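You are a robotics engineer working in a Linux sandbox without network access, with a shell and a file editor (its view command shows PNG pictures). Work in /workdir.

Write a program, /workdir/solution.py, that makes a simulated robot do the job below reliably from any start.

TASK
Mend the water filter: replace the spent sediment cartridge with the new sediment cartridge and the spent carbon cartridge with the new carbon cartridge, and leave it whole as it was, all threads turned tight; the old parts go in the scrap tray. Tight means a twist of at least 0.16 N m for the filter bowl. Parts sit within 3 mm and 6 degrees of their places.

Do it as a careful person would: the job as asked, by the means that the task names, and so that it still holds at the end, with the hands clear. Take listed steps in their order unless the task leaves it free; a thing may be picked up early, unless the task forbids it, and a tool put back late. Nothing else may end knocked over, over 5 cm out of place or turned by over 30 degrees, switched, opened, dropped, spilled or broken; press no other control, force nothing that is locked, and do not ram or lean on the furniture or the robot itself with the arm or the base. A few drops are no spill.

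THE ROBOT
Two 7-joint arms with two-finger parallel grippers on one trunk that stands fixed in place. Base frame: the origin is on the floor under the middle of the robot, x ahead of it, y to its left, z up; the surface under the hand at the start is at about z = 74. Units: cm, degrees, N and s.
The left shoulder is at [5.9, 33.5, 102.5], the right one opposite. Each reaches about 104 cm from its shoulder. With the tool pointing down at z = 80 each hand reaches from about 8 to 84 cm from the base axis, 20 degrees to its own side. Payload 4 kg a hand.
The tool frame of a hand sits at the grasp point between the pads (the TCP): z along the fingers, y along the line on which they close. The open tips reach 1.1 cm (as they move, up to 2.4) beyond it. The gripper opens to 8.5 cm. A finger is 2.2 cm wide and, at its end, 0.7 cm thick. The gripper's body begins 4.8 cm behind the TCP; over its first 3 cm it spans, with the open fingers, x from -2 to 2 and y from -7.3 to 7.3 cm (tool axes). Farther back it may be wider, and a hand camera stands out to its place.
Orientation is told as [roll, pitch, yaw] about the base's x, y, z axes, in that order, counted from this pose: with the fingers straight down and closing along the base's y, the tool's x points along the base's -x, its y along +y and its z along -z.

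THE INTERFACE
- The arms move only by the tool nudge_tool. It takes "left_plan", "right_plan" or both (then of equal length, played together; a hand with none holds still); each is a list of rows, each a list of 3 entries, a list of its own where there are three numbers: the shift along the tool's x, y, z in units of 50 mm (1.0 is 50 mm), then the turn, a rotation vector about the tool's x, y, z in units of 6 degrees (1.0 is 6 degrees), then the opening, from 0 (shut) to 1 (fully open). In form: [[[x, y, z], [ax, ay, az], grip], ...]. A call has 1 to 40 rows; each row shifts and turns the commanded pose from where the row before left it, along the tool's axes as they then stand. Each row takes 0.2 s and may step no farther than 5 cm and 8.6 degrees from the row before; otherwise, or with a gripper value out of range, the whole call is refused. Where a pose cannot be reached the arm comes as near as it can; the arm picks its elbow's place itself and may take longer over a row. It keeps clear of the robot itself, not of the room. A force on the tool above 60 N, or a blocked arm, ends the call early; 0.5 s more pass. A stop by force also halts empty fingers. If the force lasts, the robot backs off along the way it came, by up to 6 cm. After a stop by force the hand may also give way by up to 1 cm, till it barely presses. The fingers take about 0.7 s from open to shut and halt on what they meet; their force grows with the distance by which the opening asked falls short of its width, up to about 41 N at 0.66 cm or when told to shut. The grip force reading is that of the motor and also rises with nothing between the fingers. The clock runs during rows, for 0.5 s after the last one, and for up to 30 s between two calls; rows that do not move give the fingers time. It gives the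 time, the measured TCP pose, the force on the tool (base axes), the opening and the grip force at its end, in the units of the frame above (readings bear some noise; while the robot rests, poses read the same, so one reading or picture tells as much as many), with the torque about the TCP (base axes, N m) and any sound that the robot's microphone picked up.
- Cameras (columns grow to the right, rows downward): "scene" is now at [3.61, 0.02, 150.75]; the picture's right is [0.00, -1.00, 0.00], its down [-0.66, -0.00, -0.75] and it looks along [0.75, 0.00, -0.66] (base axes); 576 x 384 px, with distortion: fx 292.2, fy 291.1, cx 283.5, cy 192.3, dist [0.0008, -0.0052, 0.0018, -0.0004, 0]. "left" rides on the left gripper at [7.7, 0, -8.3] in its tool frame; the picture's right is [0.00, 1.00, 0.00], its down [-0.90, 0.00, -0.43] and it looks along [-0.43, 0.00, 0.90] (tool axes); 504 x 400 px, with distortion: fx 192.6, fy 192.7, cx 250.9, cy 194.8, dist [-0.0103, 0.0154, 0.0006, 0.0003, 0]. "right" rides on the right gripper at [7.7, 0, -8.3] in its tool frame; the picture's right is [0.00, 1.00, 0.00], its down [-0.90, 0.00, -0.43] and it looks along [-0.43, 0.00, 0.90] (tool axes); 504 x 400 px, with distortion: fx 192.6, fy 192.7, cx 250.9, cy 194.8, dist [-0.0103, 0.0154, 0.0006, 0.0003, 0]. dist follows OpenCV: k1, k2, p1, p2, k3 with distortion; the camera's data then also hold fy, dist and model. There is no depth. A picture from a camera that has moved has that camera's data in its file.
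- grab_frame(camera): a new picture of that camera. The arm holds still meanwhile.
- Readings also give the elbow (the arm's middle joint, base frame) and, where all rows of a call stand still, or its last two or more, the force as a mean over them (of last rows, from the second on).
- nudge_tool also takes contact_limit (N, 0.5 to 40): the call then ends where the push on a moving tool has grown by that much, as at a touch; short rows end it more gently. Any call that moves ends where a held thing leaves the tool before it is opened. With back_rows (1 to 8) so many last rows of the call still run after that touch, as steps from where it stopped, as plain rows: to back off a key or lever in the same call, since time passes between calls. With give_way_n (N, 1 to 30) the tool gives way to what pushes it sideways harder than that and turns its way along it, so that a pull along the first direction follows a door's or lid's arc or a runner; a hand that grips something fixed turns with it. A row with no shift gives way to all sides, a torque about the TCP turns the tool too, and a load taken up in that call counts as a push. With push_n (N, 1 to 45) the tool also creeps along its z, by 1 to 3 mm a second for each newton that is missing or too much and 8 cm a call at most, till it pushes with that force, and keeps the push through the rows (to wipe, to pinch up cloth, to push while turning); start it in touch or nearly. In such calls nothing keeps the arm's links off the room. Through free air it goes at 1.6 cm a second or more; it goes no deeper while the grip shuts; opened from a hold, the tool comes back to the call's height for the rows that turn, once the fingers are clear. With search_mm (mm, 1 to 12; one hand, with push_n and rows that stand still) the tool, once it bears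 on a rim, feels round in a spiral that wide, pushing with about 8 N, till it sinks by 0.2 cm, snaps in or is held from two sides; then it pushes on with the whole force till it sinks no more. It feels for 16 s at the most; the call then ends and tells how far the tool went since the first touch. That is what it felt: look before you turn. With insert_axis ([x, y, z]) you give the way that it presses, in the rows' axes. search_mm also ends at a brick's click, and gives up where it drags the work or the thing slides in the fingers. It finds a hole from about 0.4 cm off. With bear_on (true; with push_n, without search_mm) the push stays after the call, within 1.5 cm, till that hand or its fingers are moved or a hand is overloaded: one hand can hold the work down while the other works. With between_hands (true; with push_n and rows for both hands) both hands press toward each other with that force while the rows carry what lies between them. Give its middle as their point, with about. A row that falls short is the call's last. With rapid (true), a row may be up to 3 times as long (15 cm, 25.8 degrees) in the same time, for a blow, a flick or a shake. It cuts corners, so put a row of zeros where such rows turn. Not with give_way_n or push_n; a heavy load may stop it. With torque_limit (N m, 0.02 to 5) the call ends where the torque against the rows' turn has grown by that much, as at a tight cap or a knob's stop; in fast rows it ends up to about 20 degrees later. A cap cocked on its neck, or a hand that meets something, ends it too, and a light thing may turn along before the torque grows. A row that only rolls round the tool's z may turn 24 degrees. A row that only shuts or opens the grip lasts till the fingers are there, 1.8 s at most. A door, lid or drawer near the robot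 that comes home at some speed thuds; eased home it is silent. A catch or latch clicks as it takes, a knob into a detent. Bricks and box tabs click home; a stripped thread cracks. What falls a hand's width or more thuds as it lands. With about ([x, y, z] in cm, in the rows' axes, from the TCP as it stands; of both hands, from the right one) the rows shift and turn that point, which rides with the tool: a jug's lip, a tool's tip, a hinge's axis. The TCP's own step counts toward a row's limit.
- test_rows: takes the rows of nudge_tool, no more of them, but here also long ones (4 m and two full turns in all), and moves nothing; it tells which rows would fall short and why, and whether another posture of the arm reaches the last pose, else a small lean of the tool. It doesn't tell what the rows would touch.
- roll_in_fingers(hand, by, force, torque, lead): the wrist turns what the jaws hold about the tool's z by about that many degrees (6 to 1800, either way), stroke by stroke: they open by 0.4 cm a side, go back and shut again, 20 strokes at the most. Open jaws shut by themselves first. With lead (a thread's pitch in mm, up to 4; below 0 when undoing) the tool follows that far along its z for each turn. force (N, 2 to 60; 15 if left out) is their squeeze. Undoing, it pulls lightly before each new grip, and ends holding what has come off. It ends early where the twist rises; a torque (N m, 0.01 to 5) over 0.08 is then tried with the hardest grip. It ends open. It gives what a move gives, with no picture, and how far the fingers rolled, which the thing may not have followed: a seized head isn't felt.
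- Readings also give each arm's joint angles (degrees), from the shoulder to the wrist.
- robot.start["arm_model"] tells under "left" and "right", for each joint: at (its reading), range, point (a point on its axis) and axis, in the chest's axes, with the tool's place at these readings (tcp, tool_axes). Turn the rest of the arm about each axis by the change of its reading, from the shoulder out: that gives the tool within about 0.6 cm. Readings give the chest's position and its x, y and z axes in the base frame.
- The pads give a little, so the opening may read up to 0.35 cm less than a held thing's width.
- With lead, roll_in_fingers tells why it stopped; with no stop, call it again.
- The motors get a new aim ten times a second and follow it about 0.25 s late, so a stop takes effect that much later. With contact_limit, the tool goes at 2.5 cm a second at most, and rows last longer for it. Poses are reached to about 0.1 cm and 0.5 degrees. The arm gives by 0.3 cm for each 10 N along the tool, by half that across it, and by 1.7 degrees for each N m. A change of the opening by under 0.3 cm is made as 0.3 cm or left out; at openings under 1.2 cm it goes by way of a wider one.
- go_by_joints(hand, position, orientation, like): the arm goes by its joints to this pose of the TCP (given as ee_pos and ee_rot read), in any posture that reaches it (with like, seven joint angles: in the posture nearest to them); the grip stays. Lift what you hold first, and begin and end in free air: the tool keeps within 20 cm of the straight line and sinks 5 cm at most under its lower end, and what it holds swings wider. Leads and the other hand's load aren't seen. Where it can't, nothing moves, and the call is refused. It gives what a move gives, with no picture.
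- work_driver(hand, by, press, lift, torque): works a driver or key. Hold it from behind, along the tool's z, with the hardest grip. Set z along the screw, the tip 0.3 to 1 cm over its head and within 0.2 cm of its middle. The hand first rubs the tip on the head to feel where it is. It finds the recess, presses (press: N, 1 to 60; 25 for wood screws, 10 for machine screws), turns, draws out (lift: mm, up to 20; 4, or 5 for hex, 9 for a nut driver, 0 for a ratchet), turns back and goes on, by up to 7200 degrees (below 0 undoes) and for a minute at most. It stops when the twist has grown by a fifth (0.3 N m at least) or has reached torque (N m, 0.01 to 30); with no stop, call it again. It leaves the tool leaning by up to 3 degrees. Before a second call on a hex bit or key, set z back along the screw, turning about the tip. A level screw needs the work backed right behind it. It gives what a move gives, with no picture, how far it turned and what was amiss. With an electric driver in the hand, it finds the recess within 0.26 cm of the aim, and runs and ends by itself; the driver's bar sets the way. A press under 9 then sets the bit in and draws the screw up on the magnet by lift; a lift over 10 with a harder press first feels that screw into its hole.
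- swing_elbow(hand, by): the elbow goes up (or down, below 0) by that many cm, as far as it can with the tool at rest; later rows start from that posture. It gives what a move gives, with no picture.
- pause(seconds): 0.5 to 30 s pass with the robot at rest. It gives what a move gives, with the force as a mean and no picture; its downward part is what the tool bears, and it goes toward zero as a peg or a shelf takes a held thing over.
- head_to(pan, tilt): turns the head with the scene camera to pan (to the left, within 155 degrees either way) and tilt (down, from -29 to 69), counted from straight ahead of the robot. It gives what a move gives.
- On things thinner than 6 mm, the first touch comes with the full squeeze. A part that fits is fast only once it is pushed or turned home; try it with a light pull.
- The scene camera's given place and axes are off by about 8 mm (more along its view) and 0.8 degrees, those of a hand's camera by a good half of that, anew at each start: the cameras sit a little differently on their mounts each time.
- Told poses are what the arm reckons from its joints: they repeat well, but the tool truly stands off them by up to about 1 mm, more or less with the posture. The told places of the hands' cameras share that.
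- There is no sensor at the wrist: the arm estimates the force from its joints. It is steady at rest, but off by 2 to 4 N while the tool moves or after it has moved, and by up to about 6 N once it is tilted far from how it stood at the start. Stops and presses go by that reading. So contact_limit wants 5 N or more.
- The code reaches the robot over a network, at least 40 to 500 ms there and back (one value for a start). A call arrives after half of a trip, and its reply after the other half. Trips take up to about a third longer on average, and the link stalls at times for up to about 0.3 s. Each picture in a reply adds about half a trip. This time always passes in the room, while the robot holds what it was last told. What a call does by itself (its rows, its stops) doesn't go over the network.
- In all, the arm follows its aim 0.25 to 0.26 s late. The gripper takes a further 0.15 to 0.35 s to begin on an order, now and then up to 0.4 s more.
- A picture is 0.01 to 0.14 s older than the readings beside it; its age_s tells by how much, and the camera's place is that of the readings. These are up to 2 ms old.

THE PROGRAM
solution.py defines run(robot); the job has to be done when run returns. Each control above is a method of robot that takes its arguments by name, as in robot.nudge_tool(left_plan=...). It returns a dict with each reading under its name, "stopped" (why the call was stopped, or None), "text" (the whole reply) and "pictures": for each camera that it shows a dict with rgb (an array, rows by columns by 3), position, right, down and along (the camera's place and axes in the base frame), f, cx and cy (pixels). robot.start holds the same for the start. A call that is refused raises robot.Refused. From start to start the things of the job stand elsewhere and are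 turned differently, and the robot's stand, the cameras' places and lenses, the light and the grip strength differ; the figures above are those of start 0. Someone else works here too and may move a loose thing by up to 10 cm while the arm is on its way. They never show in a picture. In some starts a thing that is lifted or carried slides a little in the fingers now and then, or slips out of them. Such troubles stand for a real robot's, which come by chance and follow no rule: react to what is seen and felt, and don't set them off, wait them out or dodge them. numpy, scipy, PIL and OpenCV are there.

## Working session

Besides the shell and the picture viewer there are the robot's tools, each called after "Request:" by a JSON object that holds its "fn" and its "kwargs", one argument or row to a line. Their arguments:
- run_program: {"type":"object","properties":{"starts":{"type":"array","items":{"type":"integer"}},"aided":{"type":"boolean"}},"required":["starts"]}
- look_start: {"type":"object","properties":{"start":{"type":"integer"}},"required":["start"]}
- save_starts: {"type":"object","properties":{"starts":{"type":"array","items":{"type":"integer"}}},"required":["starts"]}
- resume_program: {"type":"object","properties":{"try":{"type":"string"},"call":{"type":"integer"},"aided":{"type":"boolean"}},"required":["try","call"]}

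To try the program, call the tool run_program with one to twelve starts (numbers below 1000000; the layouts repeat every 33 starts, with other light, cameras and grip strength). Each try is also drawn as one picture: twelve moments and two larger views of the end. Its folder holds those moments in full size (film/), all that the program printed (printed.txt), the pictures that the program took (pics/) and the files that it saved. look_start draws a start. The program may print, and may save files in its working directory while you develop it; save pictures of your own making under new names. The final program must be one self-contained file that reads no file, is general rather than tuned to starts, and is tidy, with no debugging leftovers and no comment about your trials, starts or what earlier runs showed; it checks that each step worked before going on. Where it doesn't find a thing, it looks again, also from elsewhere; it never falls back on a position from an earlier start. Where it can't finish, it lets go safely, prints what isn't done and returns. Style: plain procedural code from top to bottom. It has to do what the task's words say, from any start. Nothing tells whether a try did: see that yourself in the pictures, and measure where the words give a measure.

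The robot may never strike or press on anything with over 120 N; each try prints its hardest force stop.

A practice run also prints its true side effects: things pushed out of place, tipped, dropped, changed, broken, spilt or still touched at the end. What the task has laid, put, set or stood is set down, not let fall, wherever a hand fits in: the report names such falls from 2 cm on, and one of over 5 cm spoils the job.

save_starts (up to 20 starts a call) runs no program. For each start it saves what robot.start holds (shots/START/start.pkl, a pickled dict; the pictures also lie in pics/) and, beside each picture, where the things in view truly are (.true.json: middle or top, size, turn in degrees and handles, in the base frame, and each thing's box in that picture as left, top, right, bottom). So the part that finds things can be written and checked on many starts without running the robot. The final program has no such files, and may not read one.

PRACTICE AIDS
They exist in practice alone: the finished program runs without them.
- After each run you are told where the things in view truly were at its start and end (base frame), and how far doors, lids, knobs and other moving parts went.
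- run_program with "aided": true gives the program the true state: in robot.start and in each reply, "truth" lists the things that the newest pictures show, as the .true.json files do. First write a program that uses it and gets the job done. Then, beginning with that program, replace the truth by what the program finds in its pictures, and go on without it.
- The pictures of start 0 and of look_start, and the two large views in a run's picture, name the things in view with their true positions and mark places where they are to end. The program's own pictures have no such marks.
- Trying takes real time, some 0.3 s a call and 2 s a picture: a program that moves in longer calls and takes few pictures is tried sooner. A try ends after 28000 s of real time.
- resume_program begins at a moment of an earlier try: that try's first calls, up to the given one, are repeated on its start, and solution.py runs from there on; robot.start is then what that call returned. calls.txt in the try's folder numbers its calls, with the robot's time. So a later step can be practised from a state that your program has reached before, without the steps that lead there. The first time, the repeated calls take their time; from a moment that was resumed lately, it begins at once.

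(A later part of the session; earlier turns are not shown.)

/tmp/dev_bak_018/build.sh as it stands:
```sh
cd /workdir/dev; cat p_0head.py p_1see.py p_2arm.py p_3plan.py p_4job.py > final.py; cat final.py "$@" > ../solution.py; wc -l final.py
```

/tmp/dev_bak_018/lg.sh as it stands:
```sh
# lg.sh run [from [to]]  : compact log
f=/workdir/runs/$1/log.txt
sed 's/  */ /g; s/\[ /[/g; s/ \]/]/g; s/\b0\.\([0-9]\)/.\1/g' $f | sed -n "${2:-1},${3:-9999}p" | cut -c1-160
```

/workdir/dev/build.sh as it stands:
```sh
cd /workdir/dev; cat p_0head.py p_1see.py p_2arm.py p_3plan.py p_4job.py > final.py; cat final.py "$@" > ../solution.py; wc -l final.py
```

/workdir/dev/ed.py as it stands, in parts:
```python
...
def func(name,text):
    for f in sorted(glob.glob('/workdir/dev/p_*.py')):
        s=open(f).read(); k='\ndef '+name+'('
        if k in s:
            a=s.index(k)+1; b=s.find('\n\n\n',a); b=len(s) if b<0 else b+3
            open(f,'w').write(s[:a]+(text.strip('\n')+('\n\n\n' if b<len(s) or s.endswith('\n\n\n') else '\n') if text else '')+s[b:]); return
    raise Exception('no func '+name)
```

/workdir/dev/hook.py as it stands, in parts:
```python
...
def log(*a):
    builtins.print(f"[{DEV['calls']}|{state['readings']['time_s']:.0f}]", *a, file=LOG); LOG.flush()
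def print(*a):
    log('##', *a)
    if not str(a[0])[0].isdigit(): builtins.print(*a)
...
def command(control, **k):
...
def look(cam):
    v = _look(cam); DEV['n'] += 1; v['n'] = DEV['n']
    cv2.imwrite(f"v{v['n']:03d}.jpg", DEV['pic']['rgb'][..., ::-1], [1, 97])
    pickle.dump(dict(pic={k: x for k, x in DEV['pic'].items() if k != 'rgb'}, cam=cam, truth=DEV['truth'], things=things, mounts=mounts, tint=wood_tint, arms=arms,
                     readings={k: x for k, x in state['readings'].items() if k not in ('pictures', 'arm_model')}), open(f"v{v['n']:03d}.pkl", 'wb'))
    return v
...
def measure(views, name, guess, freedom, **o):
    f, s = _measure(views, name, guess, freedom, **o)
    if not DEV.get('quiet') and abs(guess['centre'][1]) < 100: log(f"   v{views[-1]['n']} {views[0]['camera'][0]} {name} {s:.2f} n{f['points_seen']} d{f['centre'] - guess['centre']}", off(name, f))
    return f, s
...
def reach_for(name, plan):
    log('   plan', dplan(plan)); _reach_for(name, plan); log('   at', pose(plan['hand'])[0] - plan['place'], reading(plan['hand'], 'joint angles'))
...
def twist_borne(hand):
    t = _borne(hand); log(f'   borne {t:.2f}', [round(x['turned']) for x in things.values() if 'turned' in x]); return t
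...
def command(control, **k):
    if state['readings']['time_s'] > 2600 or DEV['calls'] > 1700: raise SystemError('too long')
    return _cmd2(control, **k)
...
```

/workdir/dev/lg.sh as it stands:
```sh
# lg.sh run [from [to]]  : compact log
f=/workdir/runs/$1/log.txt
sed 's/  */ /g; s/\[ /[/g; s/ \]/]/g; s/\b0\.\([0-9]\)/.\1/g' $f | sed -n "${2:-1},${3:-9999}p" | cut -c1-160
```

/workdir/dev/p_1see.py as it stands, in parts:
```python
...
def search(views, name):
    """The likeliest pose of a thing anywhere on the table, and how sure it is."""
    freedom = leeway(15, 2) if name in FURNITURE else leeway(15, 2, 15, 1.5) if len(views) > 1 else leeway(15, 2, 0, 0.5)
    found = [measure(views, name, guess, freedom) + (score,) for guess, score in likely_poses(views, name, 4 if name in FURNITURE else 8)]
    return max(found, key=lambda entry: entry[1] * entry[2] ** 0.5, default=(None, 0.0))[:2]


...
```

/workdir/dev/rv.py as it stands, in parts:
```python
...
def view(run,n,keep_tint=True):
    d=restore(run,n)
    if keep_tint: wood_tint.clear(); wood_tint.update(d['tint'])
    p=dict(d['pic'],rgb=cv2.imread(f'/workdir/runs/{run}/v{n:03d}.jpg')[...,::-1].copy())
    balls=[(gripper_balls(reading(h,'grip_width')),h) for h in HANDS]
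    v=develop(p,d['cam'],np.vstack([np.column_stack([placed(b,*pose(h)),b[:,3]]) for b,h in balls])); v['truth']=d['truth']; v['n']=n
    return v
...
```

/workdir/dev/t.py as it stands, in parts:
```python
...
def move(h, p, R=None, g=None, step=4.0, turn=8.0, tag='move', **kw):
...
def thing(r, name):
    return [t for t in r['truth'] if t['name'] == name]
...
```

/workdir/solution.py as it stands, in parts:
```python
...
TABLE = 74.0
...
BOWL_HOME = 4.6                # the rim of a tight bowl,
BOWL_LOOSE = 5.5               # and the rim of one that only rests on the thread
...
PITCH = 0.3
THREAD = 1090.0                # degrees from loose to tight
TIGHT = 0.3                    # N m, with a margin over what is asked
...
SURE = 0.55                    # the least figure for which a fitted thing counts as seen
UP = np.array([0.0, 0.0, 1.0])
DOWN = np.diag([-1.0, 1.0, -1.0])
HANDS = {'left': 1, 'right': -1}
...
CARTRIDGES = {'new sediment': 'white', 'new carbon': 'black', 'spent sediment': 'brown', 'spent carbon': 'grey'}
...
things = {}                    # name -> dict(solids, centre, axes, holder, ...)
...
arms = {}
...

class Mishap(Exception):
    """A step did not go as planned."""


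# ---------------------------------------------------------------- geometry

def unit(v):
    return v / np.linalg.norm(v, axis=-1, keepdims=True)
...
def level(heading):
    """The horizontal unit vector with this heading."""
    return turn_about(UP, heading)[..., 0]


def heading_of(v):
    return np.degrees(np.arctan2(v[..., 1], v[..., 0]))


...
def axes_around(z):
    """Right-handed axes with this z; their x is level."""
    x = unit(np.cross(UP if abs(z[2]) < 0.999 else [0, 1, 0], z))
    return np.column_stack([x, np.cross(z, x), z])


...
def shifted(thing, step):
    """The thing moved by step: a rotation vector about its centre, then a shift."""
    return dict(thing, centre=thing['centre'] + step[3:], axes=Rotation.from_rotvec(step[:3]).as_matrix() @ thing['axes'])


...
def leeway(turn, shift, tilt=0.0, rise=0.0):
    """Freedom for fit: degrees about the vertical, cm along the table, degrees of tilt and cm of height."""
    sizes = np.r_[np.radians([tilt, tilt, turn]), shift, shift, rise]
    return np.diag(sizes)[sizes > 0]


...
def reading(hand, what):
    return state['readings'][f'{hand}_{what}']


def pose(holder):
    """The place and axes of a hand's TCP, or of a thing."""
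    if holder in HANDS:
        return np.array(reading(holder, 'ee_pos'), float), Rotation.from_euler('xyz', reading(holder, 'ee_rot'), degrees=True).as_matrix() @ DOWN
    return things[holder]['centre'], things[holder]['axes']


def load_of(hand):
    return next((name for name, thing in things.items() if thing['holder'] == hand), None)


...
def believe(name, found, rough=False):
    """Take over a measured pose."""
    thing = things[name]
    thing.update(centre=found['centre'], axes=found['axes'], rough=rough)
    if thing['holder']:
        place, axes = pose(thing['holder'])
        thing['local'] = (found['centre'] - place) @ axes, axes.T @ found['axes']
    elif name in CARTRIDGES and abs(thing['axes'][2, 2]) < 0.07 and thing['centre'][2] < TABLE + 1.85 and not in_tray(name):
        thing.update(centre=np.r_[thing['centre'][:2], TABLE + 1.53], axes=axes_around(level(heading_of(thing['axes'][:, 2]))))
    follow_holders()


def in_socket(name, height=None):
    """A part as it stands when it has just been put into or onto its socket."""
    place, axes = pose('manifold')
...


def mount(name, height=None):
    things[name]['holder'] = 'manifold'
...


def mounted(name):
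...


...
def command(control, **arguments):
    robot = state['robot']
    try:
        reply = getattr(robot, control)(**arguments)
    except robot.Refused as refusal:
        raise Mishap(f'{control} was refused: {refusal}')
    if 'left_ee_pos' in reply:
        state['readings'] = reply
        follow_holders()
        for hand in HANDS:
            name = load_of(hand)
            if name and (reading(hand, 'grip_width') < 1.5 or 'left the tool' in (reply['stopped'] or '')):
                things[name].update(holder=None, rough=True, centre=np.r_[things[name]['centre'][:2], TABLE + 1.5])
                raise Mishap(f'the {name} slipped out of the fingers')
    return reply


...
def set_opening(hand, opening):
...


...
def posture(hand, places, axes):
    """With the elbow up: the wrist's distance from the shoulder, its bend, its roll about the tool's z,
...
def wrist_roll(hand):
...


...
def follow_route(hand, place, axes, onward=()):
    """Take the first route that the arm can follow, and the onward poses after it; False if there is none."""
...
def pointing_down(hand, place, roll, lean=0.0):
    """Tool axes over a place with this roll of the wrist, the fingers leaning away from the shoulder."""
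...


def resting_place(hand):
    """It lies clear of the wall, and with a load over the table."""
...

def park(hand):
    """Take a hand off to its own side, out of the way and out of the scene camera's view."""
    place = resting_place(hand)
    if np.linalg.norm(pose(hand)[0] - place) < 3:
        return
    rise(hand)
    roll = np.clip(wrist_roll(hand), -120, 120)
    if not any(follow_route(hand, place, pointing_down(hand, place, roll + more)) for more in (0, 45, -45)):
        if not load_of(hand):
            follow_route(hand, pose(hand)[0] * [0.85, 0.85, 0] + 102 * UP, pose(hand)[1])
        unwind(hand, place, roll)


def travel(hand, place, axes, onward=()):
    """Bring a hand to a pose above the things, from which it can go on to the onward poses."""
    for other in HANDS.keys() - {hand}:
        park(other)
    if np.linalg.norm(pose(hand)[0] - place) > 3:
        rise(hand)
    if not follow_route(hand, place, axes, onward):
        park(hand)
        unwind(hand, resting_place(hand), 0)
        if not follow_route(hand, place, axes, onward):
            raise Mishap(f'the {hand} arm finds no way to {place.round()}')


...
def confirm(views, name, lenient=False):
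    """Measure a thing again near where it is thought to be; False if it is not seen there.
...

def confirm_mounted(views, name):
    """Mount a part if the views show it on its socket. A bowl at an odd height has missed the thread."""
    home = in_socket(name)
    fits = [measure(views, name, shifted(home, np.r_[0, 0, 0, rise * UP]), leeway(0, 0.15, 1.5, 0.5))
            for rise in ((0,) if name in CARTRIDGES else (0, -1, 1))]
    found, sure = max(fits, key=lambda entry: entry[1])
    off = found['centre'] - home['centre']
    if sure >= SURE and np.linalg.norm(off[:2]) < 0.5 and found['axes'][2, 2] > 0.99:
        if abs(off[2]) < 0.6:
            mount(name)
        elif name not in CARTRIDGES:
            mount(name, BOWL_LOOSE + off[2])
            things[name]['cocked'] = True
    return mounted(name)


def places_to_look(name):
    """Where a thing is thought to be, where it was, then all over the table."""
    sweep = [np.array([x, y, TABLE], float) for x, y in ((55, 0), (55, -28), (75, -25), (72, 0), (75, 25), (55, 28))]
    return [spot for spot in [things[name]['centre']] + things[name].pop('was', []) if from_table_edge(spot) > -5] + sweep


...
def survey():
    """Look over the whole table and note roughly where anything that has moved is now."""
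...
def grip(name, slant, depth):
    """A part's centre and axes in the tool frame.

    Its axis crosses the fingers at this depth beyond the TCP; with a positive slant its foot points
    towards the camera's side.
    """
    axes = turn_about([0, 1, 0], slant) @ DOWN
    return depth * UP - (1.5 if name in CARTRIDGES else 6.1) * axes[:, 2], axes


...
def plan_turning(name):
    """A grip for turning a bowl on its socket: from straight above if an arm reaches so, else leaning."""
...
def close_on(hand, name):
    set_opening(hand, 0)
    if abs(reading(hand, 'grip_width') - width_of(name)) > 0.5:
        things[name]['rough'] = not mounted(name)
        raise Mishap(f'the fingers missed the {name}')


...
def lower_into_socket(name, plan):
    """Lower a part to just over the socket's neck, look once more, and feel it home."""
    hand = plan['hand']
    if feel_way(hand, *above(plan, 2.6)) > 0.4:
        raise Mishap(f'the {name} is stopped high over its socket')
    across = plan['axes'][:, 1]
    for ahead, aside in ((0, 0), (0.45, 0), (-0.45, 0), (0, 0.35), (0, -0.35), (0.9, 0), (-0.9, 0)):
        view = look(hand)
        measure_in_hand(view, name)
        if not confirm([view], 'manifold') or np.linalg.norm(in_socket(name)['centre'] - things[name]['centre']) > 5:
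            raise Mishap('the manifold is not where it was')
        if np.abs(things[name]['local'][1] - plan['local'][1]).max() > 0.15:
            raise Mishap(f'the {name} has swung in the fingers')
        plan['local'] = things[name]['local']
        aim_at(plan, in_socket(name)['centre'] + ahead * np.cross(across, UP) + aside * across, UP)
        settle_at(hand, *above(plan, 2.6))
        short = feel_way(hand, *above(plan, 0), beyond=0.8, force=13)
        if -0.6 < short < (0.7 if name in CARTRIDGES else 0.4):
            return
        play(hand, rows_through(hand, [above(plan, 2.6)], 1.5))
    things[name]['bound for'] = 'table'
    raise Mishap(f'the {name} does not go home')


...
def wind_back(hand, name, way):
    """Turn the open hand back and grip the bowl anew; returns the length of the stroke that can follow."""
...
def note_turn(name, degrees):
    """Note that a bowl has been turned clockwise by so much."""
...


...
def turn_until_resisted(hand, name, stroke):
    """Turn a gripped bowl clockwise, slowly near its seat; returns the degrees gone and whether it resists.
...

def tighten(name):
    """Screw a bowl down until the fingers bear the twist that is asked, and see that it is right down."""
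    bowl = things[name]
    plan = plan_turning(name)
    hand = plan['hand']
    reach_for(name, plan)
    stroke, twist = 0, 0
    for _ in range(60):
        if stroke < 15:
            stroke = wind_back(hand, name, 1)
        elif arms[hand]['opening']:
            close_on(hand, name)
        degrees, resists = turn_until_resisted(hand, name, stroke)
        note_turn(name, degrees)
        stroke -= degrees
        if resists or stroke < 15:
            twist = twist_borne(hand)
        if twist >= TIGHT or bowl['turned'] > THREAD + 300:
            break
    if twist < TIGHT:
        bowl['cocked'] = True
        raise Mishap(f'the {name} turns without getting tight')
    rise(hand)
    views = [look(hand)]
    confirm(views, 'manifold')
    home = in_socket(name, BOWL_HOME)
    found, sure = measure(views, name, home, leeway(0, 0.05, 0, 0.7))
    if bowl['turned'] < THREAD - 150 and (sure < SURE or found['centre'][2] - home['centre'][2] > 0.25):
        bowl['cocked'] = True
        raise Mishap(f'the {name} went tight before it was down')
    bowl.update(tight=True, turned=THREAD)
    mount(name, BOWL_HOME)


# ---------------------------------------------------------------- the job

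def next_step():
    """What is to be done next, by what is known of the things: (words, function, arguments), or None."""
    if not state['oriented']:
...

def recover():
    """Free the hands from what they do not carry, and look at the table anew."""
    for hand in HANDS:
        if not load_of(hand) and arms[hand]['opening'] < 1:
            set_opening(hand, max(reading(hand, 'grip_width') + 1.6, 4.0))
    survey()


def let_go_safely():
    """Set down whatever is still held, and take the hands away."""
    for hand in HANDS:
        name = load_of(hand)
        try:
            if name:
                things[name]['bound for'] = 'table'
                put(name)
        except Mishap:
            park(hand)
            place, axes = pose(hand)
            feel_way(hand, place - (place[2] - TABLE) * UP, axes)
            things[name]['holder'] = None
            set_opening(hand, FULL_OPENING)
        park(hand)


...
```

```bash
cd /workdir/dev && sh lg.sh 020_start0 | grep -v 'test:\|SWING\| v[0-9]* s ' | grep -A45 'tighten the' | cut -c1-140 | head -100
```

```text
[200|397] ## 397 s: tighten the sediment bowl
[200|397] plan left c0.1 slant-0 lean0 y0 o6.4 r10 [61.76 11.95 85.6] post[62. 64. 46. -0. 49.]
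[203|400] v38 l manifold .91 n135 d[.03 .06 0.] err [-.04 .14 0.] tilt 0/0
[208|407] v39 l manifold .98 n129 d[0. -.03 0.] err [-.03 .11 0.] tilt 0/0
[209|411] at [-.04 .02 .03] [14.5, 49.2, -12.7, 67.5, 11.0, 64.4, 39.6]
[214|426] stop: [61.79, 11.91, 85.37] F [2.3, -2.0, -1.2] Tz .26 w 4.28 34
[217|431] borne .33 [267, 1090]
[219|432] v40 l manifold .90 n144 d[-.02 .01 0.] err [-.06 .12 0.] tilt 0/0
[219|432] v40 l sediment bowl .77 n75 d[0. -.01 .73] err [-.02 .08 .01] tilt 0/0
[219|432] ## the sediment bowl went tight before it was down
[222|438] ## 438 s: unscrew the sediment bowl
[222|438] plan left c0.4 slant-0 lean0 y0 o6.4 r10 [61.77 11.99 85.38] post[61. 64. -51. 0. 49.]
[227|448] v42 l manifold .96 n141 d[.02 0. 0.] err [-.04 .12 0.] tilt 0/0
[229|451] v43 l manifold .96 n128 d[.03 -.03 0.] err [-.01 .09 0.] tilt 0/0
[230|456] at [.02 .03 -.01] [28.4, 48.9, 16.2, 68.5, -13.5, 64.4, -41.7]
[238|475] borne -.02 [-1, 1090]
[245|491] ## 491 s: put the sediment bowl down (table)
[246|491] v44 HAND .72 was [-.01 0. 6.06] 0 now [.02 -.01 6.03] 0 true [.16 .07 6.06] 0
[250|499] v45 HAND .76 was [.02 -.01 6.03] 0 now [0. -0. 6.05] 0 true [.11 .11 6.15] 0
[250|499] drop left c1.3 slant0 lean0 y0 o5.3 r15 [60.02 30.99 80.05] post[55. 50. 20. 0. 46.] [-2.2, 70.7, 21.9]
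[251|508] stop: the force on the tool ch [60.04, 30.96, 80.11] F [.2, .1, .1] Tz .24 w 4.28 20
[251|508] feel short .06
[254|512] v46 l sediment bowl .89 n82 d[-.12 .12 -.11] err [-.18 .13 -.07] tilt 1/0
[254|512] ## 512 s: take the sediment bowl
[254|512] plan left c0.0 slant-0 lean1 y-0 o6.7 r15 [59.93 31.02 80.05] post[55. 50. 27. 1. 46.]
[257|515] v47 l sediment bowl .88 n82 d[.04 .01 0.] err [-.14 .14 -.07] tilt 1/0
[260|521] v48 l sediment bowl .94 n82 d[-.01 -.07 0.] err [-.14 .07 -.07] tilt 1/0
[262|526] at [-.03 -.02 -.02] [3.5, 46.2, 2.0, 84.8, -1.3, 49.4, 28.9]
[265|534] ## 534 s: put the sediment bowl down (socket)
[266|534] v49 HAND .84 was [.05 -0. 6.1] 0 now [.06 -.02 6.3] 0 true [.2 .05 6.11] 1
[269|537] v50 HAND .75 was [.06 -.02 6.3] 0 now [0. .02 6.27] -0 true [.25 -.01 6.] 2
[269|537] v50 l manifold .98 n112 d[-.02 .01 0.] err [-.03 .1 0.] tilt 0/0
[270|539] drop left c0.2 slant-0 lean2 y-2 o5.3 r10 [61.63 11.89 85.77] post[61. 62. 37. 2. 48.] [4.5, 75.0, 36.3]
[272|543] v51 HAND .89 was [0. .02 6.27] -0 now [0. .04 6.34] -0 true [.2 .06 6.02] 1
[272|543] v51 l manifold .95 n100 d[-.02 -.01 0.] err [-.04 .09 0.] tilt 0/0
[274|549] feel short -.25
[277|552] v52 l sediment bowl .84 n70 d[.03 -.01 .05] err [.21 .28 -2.77] tilt 0/2
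[277|552] v52 l sediment bowl .89 n71 d[.03 0. .97] err [.18 .33 -2.85] tilt 1/2
[277|552] v52 l sediment bowl .83 n70 d[.02 -.03 -.87] err [.23 .23 -2.69] tilt 0/2
[277|552] ## 552 s: tighten the sediment bowl
[277|552] plan left c0.1 slant-0 lean0 y0 o6.4 r10 [61.79 11.96 85.6] post[62. 64. 39. -0. 49.]
[280|555] v53 l manifold .95 n143 d[.04 .05 0.] err [-.01 .13 0.] tilt 0/0
[285|562] v54 l manifold .94 n139 d[.02 -.06 0.] err [.01 .07 0.] tilt 0/0
[289|569] at [-.05 .06 -.07] [18.0, 48.7, -5.2, 67.6, 4.4, 63.9, 36.4]
[294|584] stop: [61.81, 11.86, 85.38] F [.8, -1.6, .1] Tz .21 w 4.28 34
[297|589] borne .28 [267, 1090]
[302|606] stop: [61.84, 11.89, 85.1] F [1.0, -2.4, -1.1] Tz .23 w 4.2 36
[305|610] borne -.04 [550, 1090]
[310|628] stop: [61.83, 11.91, 84.87] F [1.2, -1.2, -1.4] Tz .19 w 4.28 35
[313|633] borne .14 [829, 1090]
[319|650] stop: [61.88, 11.88, 84.67] F [1.8, -.5, .4] Tz .24 w 4.28 27
[320|661] stop: the torque grew by the a [61.84, 11.88, 84.64] F [1.4, .0, -.8] Tz .38 w 4.28 40
[327|670] borne .85 [1080, 1090]
[329|671] v55 l manifold .93 n144 d[.02 .05 0.] err [.03 .12 0.] tilt 0/0
[329|671] v55 l sediment bowl .81 n77 d[-.01 0. .07] err [-.03 .2 .05] tilt 0/0
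[329|671] ## 671 s: unscrew the carbon bowl
[329|671] plan left c1.0 slant-0 lean0 y0 o6.4 r11 [62.99 1.05 84.7] post[67. 73. 98. 0. 58.]
[332|674] v56 l manifold .90 n141 d[.04 -0. 0.] err [.07 .12 0.] tilt 0/0
[335|679] v57 l manifold .86 n118 d[-.04 0. 0.] err [.02 .12 0.] tilt 0/0
[337|684] at [-0. -.01 .03] [33.7, 57.3, 12.2, 50.8, -10.8, 72.9, 103.9]
[345|702] borne .03 [1090, 798]
[354|725] borne .04 [1090, 518]
[362|747] borne .01 [1090, 230]
[370|769] borne .01 [1090, -62]
[377|784] ## 784 s: put the carbon bowl down (table)
[378|784] v58 HAND .73 was [-.04 0. 6.08] -0 now [-.07 -.02 6.19] -0 true [-.06 -.04 6.27] 0
[382|792] v59 HAND .84 was [-.07 -.02 6.19] -0 now [-.15 .01 6.27] -1 true [-.08 -.06 6.24] -1
[384|795] drop left c1.9 slant-1 lean2 y-1 o5.3 r15 [59.84 30.98 80.27] post[54. 47. 97. -2. 45.] [3.2, 67.4, 93.2]
[385|804] stop: the force on the tool ch [59.86, 30.97, 80.27] F [.1, 1.2, .5] Tz .31 w 4.28 20
[385|804] feel short .00
[388|808] v60 l carbon bowl .96 n82 d[-.01 .06 -.06] err [-.01 .22 -.08] tilt 0/0
[388|808] ## 808 s: take the spent carbon cartridge
[388|808] plan left c1.5 slant55 lean55 y0 o5.4 r11 [61.73 .88 85.29] post[47. 44. 37. 98. 49.]
[391|817] v61 l manifold 1.00 n33 d[.1 .02 0.] err [.12 .13 0.] tilt 0/0
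[396|824] v62 l manifold .92 n53 d[.07 .02 0.] err [.09 .14 0.] tilt 0/0
[397|828] at [.07 .09 .03] [66.3, 50.7, 26.7, 102.9, 91.7, 26.1, 33.9]
[400|834] ## 834 s: put the spent carbon down (tray)
[401|834] v63 HAND .89 was [1.29 0. 2.38] 56 now [1.19 .04 2.32] 55 true [1.32 -.02 2.43] 56
[406|844] v64 HAND .82 was [1.19 .04 2.32] 55 now [1.27 .03 2.34] 56 true [1.32 .05 2.38] 56
[406|844] v64 l tray .73 n33 d[-.18 .3 0.] err [-.25 .41 0.] tilt 0/None
[408|847] drop left c5.3 slant56 lean35 y-7 o4.1 r15 [74.8 40.95 77.26] post[54. 20. 107. -67. 54.] [-29.0, 28.2, 67.8]
[409|856] stop: the force on the tool ch [74.8, 40.93, 77.16] F [-1.9, 1.9, .5] Tz .06 w 3.08 19
[409|856] feel short -.10
[412|860] v65 l spent carbon 1.00 n58 d[.12 .29 .03] err [-.06 .15 .09] tilt 90/90
[412|860] ## 860 s: take the new carbon cartridge
--
[484|998] ## 998 s: tighten the carbon bowl
[484|998] plan left c1.0 slant-0 lean0 y0 o6.4 r10 [63.01 1.04 85.6] post[67. 74. 105. 0. 57.]
[488|1002] v83 l manifold .88 n146 d[-.03 -.01 0.] err [.03 .11 0.] tilt 0/0
[490|1007] v84 l manifold .85 n131 d[.01 0. 0.] err [.04 .11 0.] tilt 0/0
[492|1012] at [-.09 -.01 -.06] [22.5, 58.2, -18.7, 49.5, 16.3, 74.3, 97.5]
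[497|1028] stop: [62.98, .96, 85.38] F [1.4, -.3, 1.1] Tz .12 w 4.2 34
[500|1033] borne -.12 [1090, 271]
[505|1052] stop: [62.93, .92, 85.11] F [1.7, -.4, -1.5] Tz .24 w 4.28 36
[513|1063] borne .10 [1090, 558]
[518|1080] stop: [62.98, .97, 84.88] F [.9, -2.5, .6] Tz .05 w 4.24 36
[521|1084] borne -.03 [1090, 841]
[526|1101] stop: [63.06, .94, 84.73] F [3.9, .3, .0] Tz .16 w 4.28 25
[527|1104] stop: the torque grew by the a [63.05, .94, 84.72] F [1.4, -.8, -.5] Tz .33 w 4.28 40
[533|1118] stop: the torque grew by the a [63.02, .94, 84.7] F [.0, 1.1, -.3] Tz .21 w 4.28 40
```

```bash
cd /workdir/runs && python3 - <<'E'
import glob,re,numpy as np
fin=[];mid=[]
for f in sorted(glob.glob('01[89]_*/log.txt')+glob.glob('020_*/log.txt')):
    mode=None; seq=[]
    for l in open(f):
        if '##' in l:
            if seq: print(f[:11],' '.join(seq)); 
            seq=[]; mode='tighten' in l and l.split('the ')[1].split()[0]
        m=re.search(r'borne (\S+) \[(\S+), (\S+)\]',l)
        if m and mode: 
            t=int(m[2] if mode=='sediment' else m[3]); seq.append(f'{m[1]}@{t}')
            if t<1000: mid.append(float(m[1]))
    if seq: print(f[:11],' '.join(seq))
print(len(mid),np.mean(mid),np.std(mid))
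E
cd /workdir/dev; sh lg.sh 020_start0 | tail -12
```

```text
018_start18 -0.06@167 0.01@338 -0.01@505 0.01@676 0.08@847 -0.01@1018 0.27@1073 0.69@1097
018_start18 0.03@299 0.03@534 -0.08@805 0.62@1081
018_start23 0.04@263 -0.04@518 0.08@793 0.25@1072 0.25@1078 0.54@1082
018_start23 0.05@163 0.17@326 -0.04@489 0.12@652 0.14@815 0.01@978 0.71@1092
018_start26 0.01@255 0.03@534 0.00@813 0.61@1084
018_start26 0.07@303 0.03@526 0.04@793 0.25@1072 0.28@1079 0.48@1084
018_start27 0.04@263 0.14@522 0.04@797 0.28@1072 0.68@1083
018_start27 0.00@283 -0.15@502 0.12@761 0.15@1036 0.76@1086
018_start28 -0.05@271 0.09@514 0.02@789 0.25@1064 0.49@1087
018_start28 -0.03@263 0.04@514 -0.05@777 -0.02@1040 0.62@1095
018_start5/ 0.25@295 0.08@542 -0.06@825 0.23@1072 0.58@1081
018_start5/ 0.04@263 0.02@542 0.03@829 1.16@1094
020_start0/ 0.33@267
020_start0/ 0.28@267 -0.04@550 0.14@829 0.85@1080
020_start0/ -0.12@271 0.10@558 -0.03@841 0.36@1080
020_start10 -0.08@267 0.01@542 0.04@817 0.30@1073
020_start10 0.05@243 0.01@506 0.10@765 -0.04@1032 0.64@1081
020_start21 0.05@283 -0.04@546 0.09@825 0.66@1082
020_start21 -0.05@267 -0.01@550 -0.04@833 0.76@1084
020_start27 0.00@267 0.26@526 -0.11@801 0.16@1067 0.52@1086
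020_start27 0.06@255 -0.12@518 -0.01@781 0.08@1044 0.24@1071 0.79@1083
020_start32 -0.04@279 -0.02@558 -0.04@841 0.26@1076 0.36@1085
020_start32 0.06@155 -0.02@318 0.17@477 -0.01@636 0.02@795 -0.08@954 0.43@1080
020_start4/ 0.00@275 -0.02@526 0.02@793 0.24@1060 0.31@1086
020_start4/ 0.14@267 -0.03@534 -0.04@805 0.26@1081 0.49@1085
81 0.028024691358024687 0.0879171854025268
[533|1118] stop: the torque grew by the a [63.02, .94, 84.7] F [.0, 1.1, -.3] Tz .21 w 4.28 40
[541|1128] borne .36 [1090, 1080]
[543|1130] v85 l manifold .96 n107 d[.03 .01 0.] err [.07 .12 0.] tilt 0/0
[543|1130] v85 l carbon bowl .83 n77 d[-.01 -0. .05] err [.02 .14 .03] tilt 0/0
[543|1130] ## 1130 s: look the work over
[546|1136] SWING left [19.7, 28.8, 141.98] [18.81, 30.7, 142.51]
[547|1136] v86 s leaflet .96 n112 d[.01 .02 0.] 
[547|1136] v86 s SEARCH leaflet .94 [97.58 13.17 87.2] 
[547|1136] v86 s manifold .90 n155 d[-.04 -.15 0.] err [.03 -.03 0.] tilt 0/0
[547|1136] v86 s tray .80 n80 d[.18 .25 0.] err [.01 .36 0.] tilt 0/None
[547|1136] v86 s spent sediment .76 n51 d[-.24 -.22 0.] err [-.35 -.16 .06] tilt 90/90
[547|1136] v86 s spent carbon .98 n51 d[-.32 -.12 0.] err [-.38 .03 .09] tilt 90/90
```

```bash
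cd /workdir/runs && python3 - <<'E'
import glob,re,numpy as np
np.set_printoptions(precision=2,suppress=True,linewidth=170)
V=lambda s:np.array(s.split(),float)
for what in ('bowl down .socket','new \w+ down .socket'):
  K=[];Vv=[]
  for f in sorted(glob.glob('018_*/log.txt')+glob.glob('020_*/log.txt')):
    txt=open(f).read().split('##')
    for blk in txt:
        if not re.search(what,blk.split('\n')[0]): continue
        pre=blk.split('feel short')[0]
        m=re.findall(r'HAND (\S+) was \[(.*?)\] (\S+) now \[(.*?)\] (\S+) true \[(.*?)\] (\S+)',pre)
        if len(m)<3: continue
        k=V(m[0][1])-V(m[-1][5]); v=V(m[-1][3])-V(m[-1][5]); K.append(k);Vv.append(v)
        sh=re.findall(r'feel short (\S+)',blk)
        print(f[:11],'slant',m[0][2],'kin',k,'vis',v,m[-1][0],sh)
  print('rms kin',np.sqrt(np.mean(np.square(K),0)),'vis',np.sqrt(np.mean(np.square(Vv),0)))
E
```

```text
018_start18 slant 20 kin [ 0.16 -0.05 -0.18] vis [ 0.15 -0.04 -0.09] 0.81 ['0.05']
018_start18 slant 0 kin [-0.23 -0.03  0.06] vis [-0.06 -0.06  0.09] 0.85 ['-0.01']
018_start23 slant -0 kin [0.   0.05 0.07] vis [ 0.19  0.09 -0.55] 0.96 ['0.77', '0.42', '0.23']
018_start23 slant 20 kin [ 0.08 -0.06 -0.04] vis [ 0.06 -0.03 -0.06] 0.84 ['0.13']
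018_start26 slant 55 kin [ 0.05  0.05 -0.06] vis [-0.08  0.01 -0.1 ] 0.93 ['0.15']
018_start26 slant -0 kin [ 0.03 -0.05 -0.01] vis [ 0.08 -0.01 -0.14] 0.83 ['0.15']
018_start27 slant 0 kin [ 0.07  0.05 -0.03] vis [ 0.05  0.12 -0.04] 0.82 ['0.05']
018_start27 slant 0 kin [ 0.39 -0.04  0.06] vis [ 0.42 -0.06 -0.04] 0.91 ['0.04']
018_start28 slant -0 kin [-0.19  0.06 -0.1 ] vis [0.16 0.04 0.13] 0.80 ['-0.16']
018_start28 slant 0 kin [-0.1  -0.03  0.05] vis [ 0.15 -0.07  0.02] 0.87 ['0.07']
018_start5/ slant 20 kin [-0.06  0.01 -0.11] vis [-0.03 -0.04 -0.15] 0.85 ['0.11']
018_start5/ slant 20 kin [ 0.12 -0.05 -0.19] vis [ 0.19 -0.01 -0.17] 0.89 ['0.07']
020_start0/ slant -0 kin [-0.03 -0.08  0.09] vis [-0.02 -0.04  0.18] 0.77 ['-0.19']
020_start0/ slant 0 kin [-0.15 -0.06  0.08] vis [-0.2  -0.02  0.32] 0.89 ['-0.25']
020_start0/ slant 20 kin [-0.07  0.1   0.09] vis [-0.04  0.12  0.08] 0.79 ['0.02']
020_start10 slant 0 kin [-0.41  0.04  0.09] vis [0.04 0.04 0.03] 0.93 ['0.07']
020_start10 slant 0 kin [-0.29 -0.03  0.  ] vis [-0.12  0.06  0.14] 0.89 ['-0.08']
020_start21 slant 0 kin [ 0.09  0.02 -0.31] vis [ 0.13  0.03 -0.13] 0.79 ['0.21']
020_start21 slant 0 kin [-0.38 -0.02  0.07] vis [ 0.05 -0.07 -0.04] 0.85 ['0.03']
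020_start24 slant 1 kin [-0.06 -0.02 -0.28] vis [ 0.08 -0.01 -0.39] 0.82 ['0.51', '0.44', '0.41', '0.47', '0.42', '0.14']
020_start27 slant 0 kin [ 0.   -0.05  0.1 ] vis [-0.02 -0.03  0.07] 0.86 ['-0.06']
020_start27 slant -0 kin [-0.17  0.03  0.1 ] vis [-0.01 -0.06 -0.27] 0.90 ['0.31']
020_start32 slant 20 kin [ 0.04 -0.01  0.11] vis [ 0.06 -0.03 -0.1 ] 0.79 ['0.10']
020_start32 slant 20 kin [-0.03 -0.03 -0.1 ] vis [ 0.04 -0.07 -0.1 ] 0.83 ['0.19']
020_start4/ slant -0 kin [-0.01  0.02 -0.03] vis [ 0.03  0.09 -0.15] 0.76 ['0.20']
020_start4/ slant 0 kin [-0.11 -0.03 -0.15] vis [-0.11 -0.01 -0.02] 0.69 ['0.06']
rms kin [0.17 0.05 0.12] vis [0.13 0.06 0.18]
018_start18 slant 20 kin [ 0.23 -0.01 -0.23] vis [ 0.21 -0.06 -0.22] 0.91 ['0.21']
018_start18 slant 55 kin [-0.12 -0.03 -0.11] vis [-0.02 -0.03 -0.02] 0.91 ['0.02']
018_start23 slant 35 kin [ 0.1  -0.01 -0.18] vis [ 0.09  0.01 -0.21] 0.80 ['0.19']
018_start23 slant 45 kin [-0.02  0.03 -0.09] vis [-0.03  0.06 -0.05] 0.97 ['0.03']
018_start26 slant 0 kin [ 0.2   0.09 -0.3 ] vis [ 0.15  0.07 -0.36] 1.00 ['0.33']
018_start26 slant 55 kin [-0.21  0.03 -0.13] vis [-0.13  0.03 -0.12] 0.94 ['0.18']
018_start27 slant 55 kin [-0.07 -0.04 -0.17] vis [ 0.02  0.   -0.13] 0.97 ['0.03']
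018_start27 slant -0 kin [ 0.03  0.01 -0.08] vis [ 0.04  0.04 -0.1 ] 0.74 ['0.13']
018_start28 slant 55 kin [ 0.03 -0.01 -0.08] vis [ 0.07  0.01 -0.06] 0.85 ['-0.01']
018_start28 slant 55 kin [-0.05  0.03 -0.19] vis [ 0.02  0.1  -0.16] 0.94 ['-0.00']
018_start5/ slant 55 kin [-0.12  0.04 -0.1 ] vis [-0.07  0.09 -0.09] 0.53 ['0.08']
018_start5/ slant 55 kin [-0.08 -0.03 -0.12] vis [-0.05 -0.05 -0.08] 0.94 ['0.09']
020_start0/ slant 55 kin [ 0.    0.01 -0.05] vis [-0.03 -0.01 -0.06] 0.91 ['0.09']
020_start0/ slant 45 kin [ 0.02 -0.04 -0.13] vis [ 0.01 -0.08 -0.08] 0.97 ['0.06']
020_start10 slant 55 kin [-0.09 -0.04 -0.15] vis [-0.04 -0.03 -0.17] 1.00 ['0.07']
020_start10 slant 55 kin [-0.1  -0.02 -0.12] vis [-0.05 -0.06 -0.09] 0.91 ['0.12']
020_start21 slant 20 kin [-0.1   0.01 -0.12] vis [-0.06  0.04 -0.06] 0.97 ['0.08']
020_start21 slant 55 kin [ 0.04 -0.05  0.  ] vis [-0.02 -0.08 -0.02] 0.93 ['-0.00']
020_start24 slant 55 kin [-0.06 -0.02 -0.17] vis [-0.06 -0.04 -0.17] 0.94 ['0.12']
020_start27 slant 55 kin [-0.01  0.02 -0.06] vis [-0.03  0.06 -0.1 ] 0.91 ['0.05']
020_start27 slant 0 kin [ 0.06 -0.06 -2.73] vis [ 0.07 -0.07 -0.27] 0.85 ['0.25']
020_start32 slant 55 kin [ 0.01 -0.01 -0.04] vis [-0.02  0.06 -0.08] 1.00 ['0.06']
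020_start32 slant 35 kin [-0.02 -0.03 -0.15] vis [ 0.01 -0.04 -0.06] 0.97 ['0.04']
020_start4/ slant 55 kin [-0.01  0.06 -0.1 ] vis [ 0.04  0.12 -0.13] 0.69 ['0.09']
020_start4/ slant -0 kin [-0.06 -0.06 -0.06] vis [-0.06 -0.07 -0.06] 0.65 ['0.10']
rms kin [0.1  0.04 0.56] vis [0.07 0.06 0.14]<stdin>:4: SyntaxWarning: invalid escape sequence '\w'
```

```bash
cd /workdir/dev && cat > /tmp/e.py <<'E'
import sys; sys.path.insert(0,'/workdir/dev'); from ed import *
rep('''class Mishap(Exception):
    """A step did not go as planned."""
''','''class Mishap(Exception):
    """A step did not go as planned."""


class Refusal(Mishap):
    """The robot would not begin a move."""
''')
rep("raise Mishap(f'{control} was refused: {refusal}')","raise Refusal(f'{control} was refused: {refusal}')")
rep('''        thing.update(centre=np.r_[thing['centre'][:2], TABLE + 1.53], axes=axes_around(level(heading_of(thing['axes'][:, 2]))))
''','''        thing.update(centre=np.r_[thing['centre'][:2], TABLE + 1.53], axes=axes_around(level(heading_of(thing['axes'][:, 2]))))
    elif 'bowl' in name and thing['axes'][2, 2] > 0.99 and thing['centre'][2] < TABLE + 0.5:
        thing.update(centre=np.r_[(thing['centre'] + thing['axes'][:, 2])[:2], TABLE], axes=np.eye(3))
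''')
func('unwind','''
def shoulder_flipped(hand):
    _, pitch, twist = reading(hand, 'joint angles')[:3]
    return pitch < 0 or abs(twist) > 100


def unwind(hand, wanted_roll):
    """Go by the joints to the plainest posture at the resting place: elbow up, fingers down."""
    swing_sign, roll_sign = arms[hand]['signs']
    for up, roll in ((0, wanted_roll), (0, 0), (7, 0), (4, 90), (4, -90)):
        place = resting_place(hand) + up * UP
        axes = pointing_down(hand, place, roll)
        _, bend, _, _, pitch = posture(hand, place, axes)
        joints = [swing_sign * heading_of(place - arms[hand]['shoulder']), pitch, 0, 180 - pitch - bend, 0, bend, roll_sign * roll]
        try:
            command('go_by_joints', hand=hand, position=place.tolist(), like=[float(angle) for angle in joints],
                    orientation=Rotation.from_matrix(axes @ DOWN).as_euler('xyz', degrees=True).tolist())
            return
        except Refusal:
            continue
    raise Mishap(f'the {hand} arm cannot be unwound')
''')
func('park','''
def park(hand):
    """Take a hand off to its own side, out of the way and out of the scene camera's view."""
    place = resting_place(hand)
    roll = np.clip(wrist_roll(hand), -120, 120)
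    there = np.linalg.norm(pose(hand)[0] - place) < 3
    if not there:
        rise(hand)
        there = any(follow_route(hand, place, pointing_down(hand, place, roll + more)) for more in (0, 45, -45))
    if not there and not load_of(hand):
        follow_route(hand, pose(hand)[0] * [0.85, 0.85, 0] + 102 * UP, pose(hand)[1])
    if not there or shoulder_flipped(hand) and not load_of(hand):
        unwind(hand, roll)
''')
rep('''    for other in HANDS.keys() - {hand}:
        park(other)
    if np.linalg.norm''','''    for other in HANDS:
        if other != hand or shoulder_flipped(hand) and not load_of(hand):
            park(other)
    if np.linalg.norm''')
rep("unwind(hand, resting_place(hand), 0)","unwind(hand, 0)")
func('confirm_mounted','''
def confirm_mounted(views, name):
    """Whether the views show a part on its socket. If it sits askew or at an odd height, it has to come off again."""
    home = in_socket(name)
    fits = [measure(views, name, shifted(home, np.r_[0, 0, 0, rise * UP]), leeway(0, 0.15, 1.5, 0.5))
            for rise in ((0, 1.8) if name in CARTRIDGES else (0, -1, 1))]
    found, sure = max(fits, key=lambda entry: entry[1] - 0.1 * abs(entry[0]['centre'][2] - home['centre'][2]))
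    aside, high = np.linalg.norm((found['centre'] - home['centre'])[:2]), found['centre'][2] - home['centre'][2]
    if sure < SURE or aside > 1.3 or found['axes'][2, 2] < 0.97:
        return False
    amiss = aside > 0.5 or abs(high) > 0.6 or found['axes'][2, 2] < 0.99
    if name not in CARTRIDGES:
        sunk = -high if abs(high) > 0.4 else 0.0
        mount(name, BOWL_LOOSE - sunk)
        things[name].update(cocked=amiss, tight=False, turned=np.clip(360 * sunk / PITCH, 0, THREAD))
    elif amiss:
        believe(name, found)
    else:
        mount(name)
    return True
''')
rep("(1.5 if name in CARTRIDGES else 6.1)","(1.5 if name in CARTRIDGES else 6.5)")
rep('''        things[name]['rough'] = not mounted(name)
        raise Mishap(f'the fingers missed the {name}')''','''        things[name].update(holder=None, rough=True)
        raise Mishap(f'the fingers missed the {name}')''')
rep("if -0.6 < short < (0.7 if name in CARTRIDGES else 0.4):","if short < (0.9 if name in CARTRIDGES else 1.1):")
func('tighten','''
def tighten(name):
    """Screw a bowl down until the fingers bear the twist that is asked, and see that it is right down.

    Single readings are noisy, so a small one has to be borne out by the one before.
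    """
    bowl = things[name]
    plan = plan_turning(name)
    hand = plan['hand']
    reach_for(name, plan)
    stroke, twists, tight = 0, [0.0], False
    for _ in range(60):
        if stroke < 15:
            stroke = wind_back(hand, name, 1)
        elif arms[hand]['opening']:
            close_on(hand, name)
        degrees, resists = turn_until_resisted(hand, name, stroke)
        note_turn(name, degrees)
        stroke -= degrees
        if resists or stroke < 15:
            twists.append(twist_borne(hand))
            tight = twists[-1] >= 2 * TIGHT or twists[-1] >= TIGHT and sum(twists[-2:]) >= 2.4 * TIGHT
        if tight or bowl['turned'] > THREAD + 300:
            break
    if not tight:
        bowl['cocked'] = True
        raise Mishap(f'the {name} turns without getting tight')
    rise(hand)
    views = [look(hand)]
    confirm(views, 'manifold')
    home = in_socket(name, BOWL_HOME)
    found, sure = measure(views, name, home, leeway(0, 0.05, 0, 0.7))
    if bowl['turned'] < THREAD - 150 and (sure < SURE or found['centre'][2] - home['centre'][2] > 0.25):
        bowl['cocked'] = True
        raise Mishap(f'the {name} went tight before it was down')
    bowl.update(tight=True, turned=THREAD)
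    mount(name, BOWL_HOME)
''')
func('recover','''
def open_empty_hands():
    for hand in HANDS:
        if not load_of(hand) and arms[hand]['opening'] < 1:
            set_opening(hand, max(reading(hand, 'grip_width') + 1.6, 4.0))
''')
rep('''    """Set down whatever is still held, and take the hands away."""
''','''    """Set down whatever is still held, and take the hands away."""
    open_empty_hands()
''')
rep('''                recover()
''','''                open_empty_hands()
                survey()
''')
E
python3 /tmp/e.py && sh build.sh hook.py && python3 -c "
import ast;ast.parse(open('/workdir/solution.py').read())"
```

```text
1576 final.py
```

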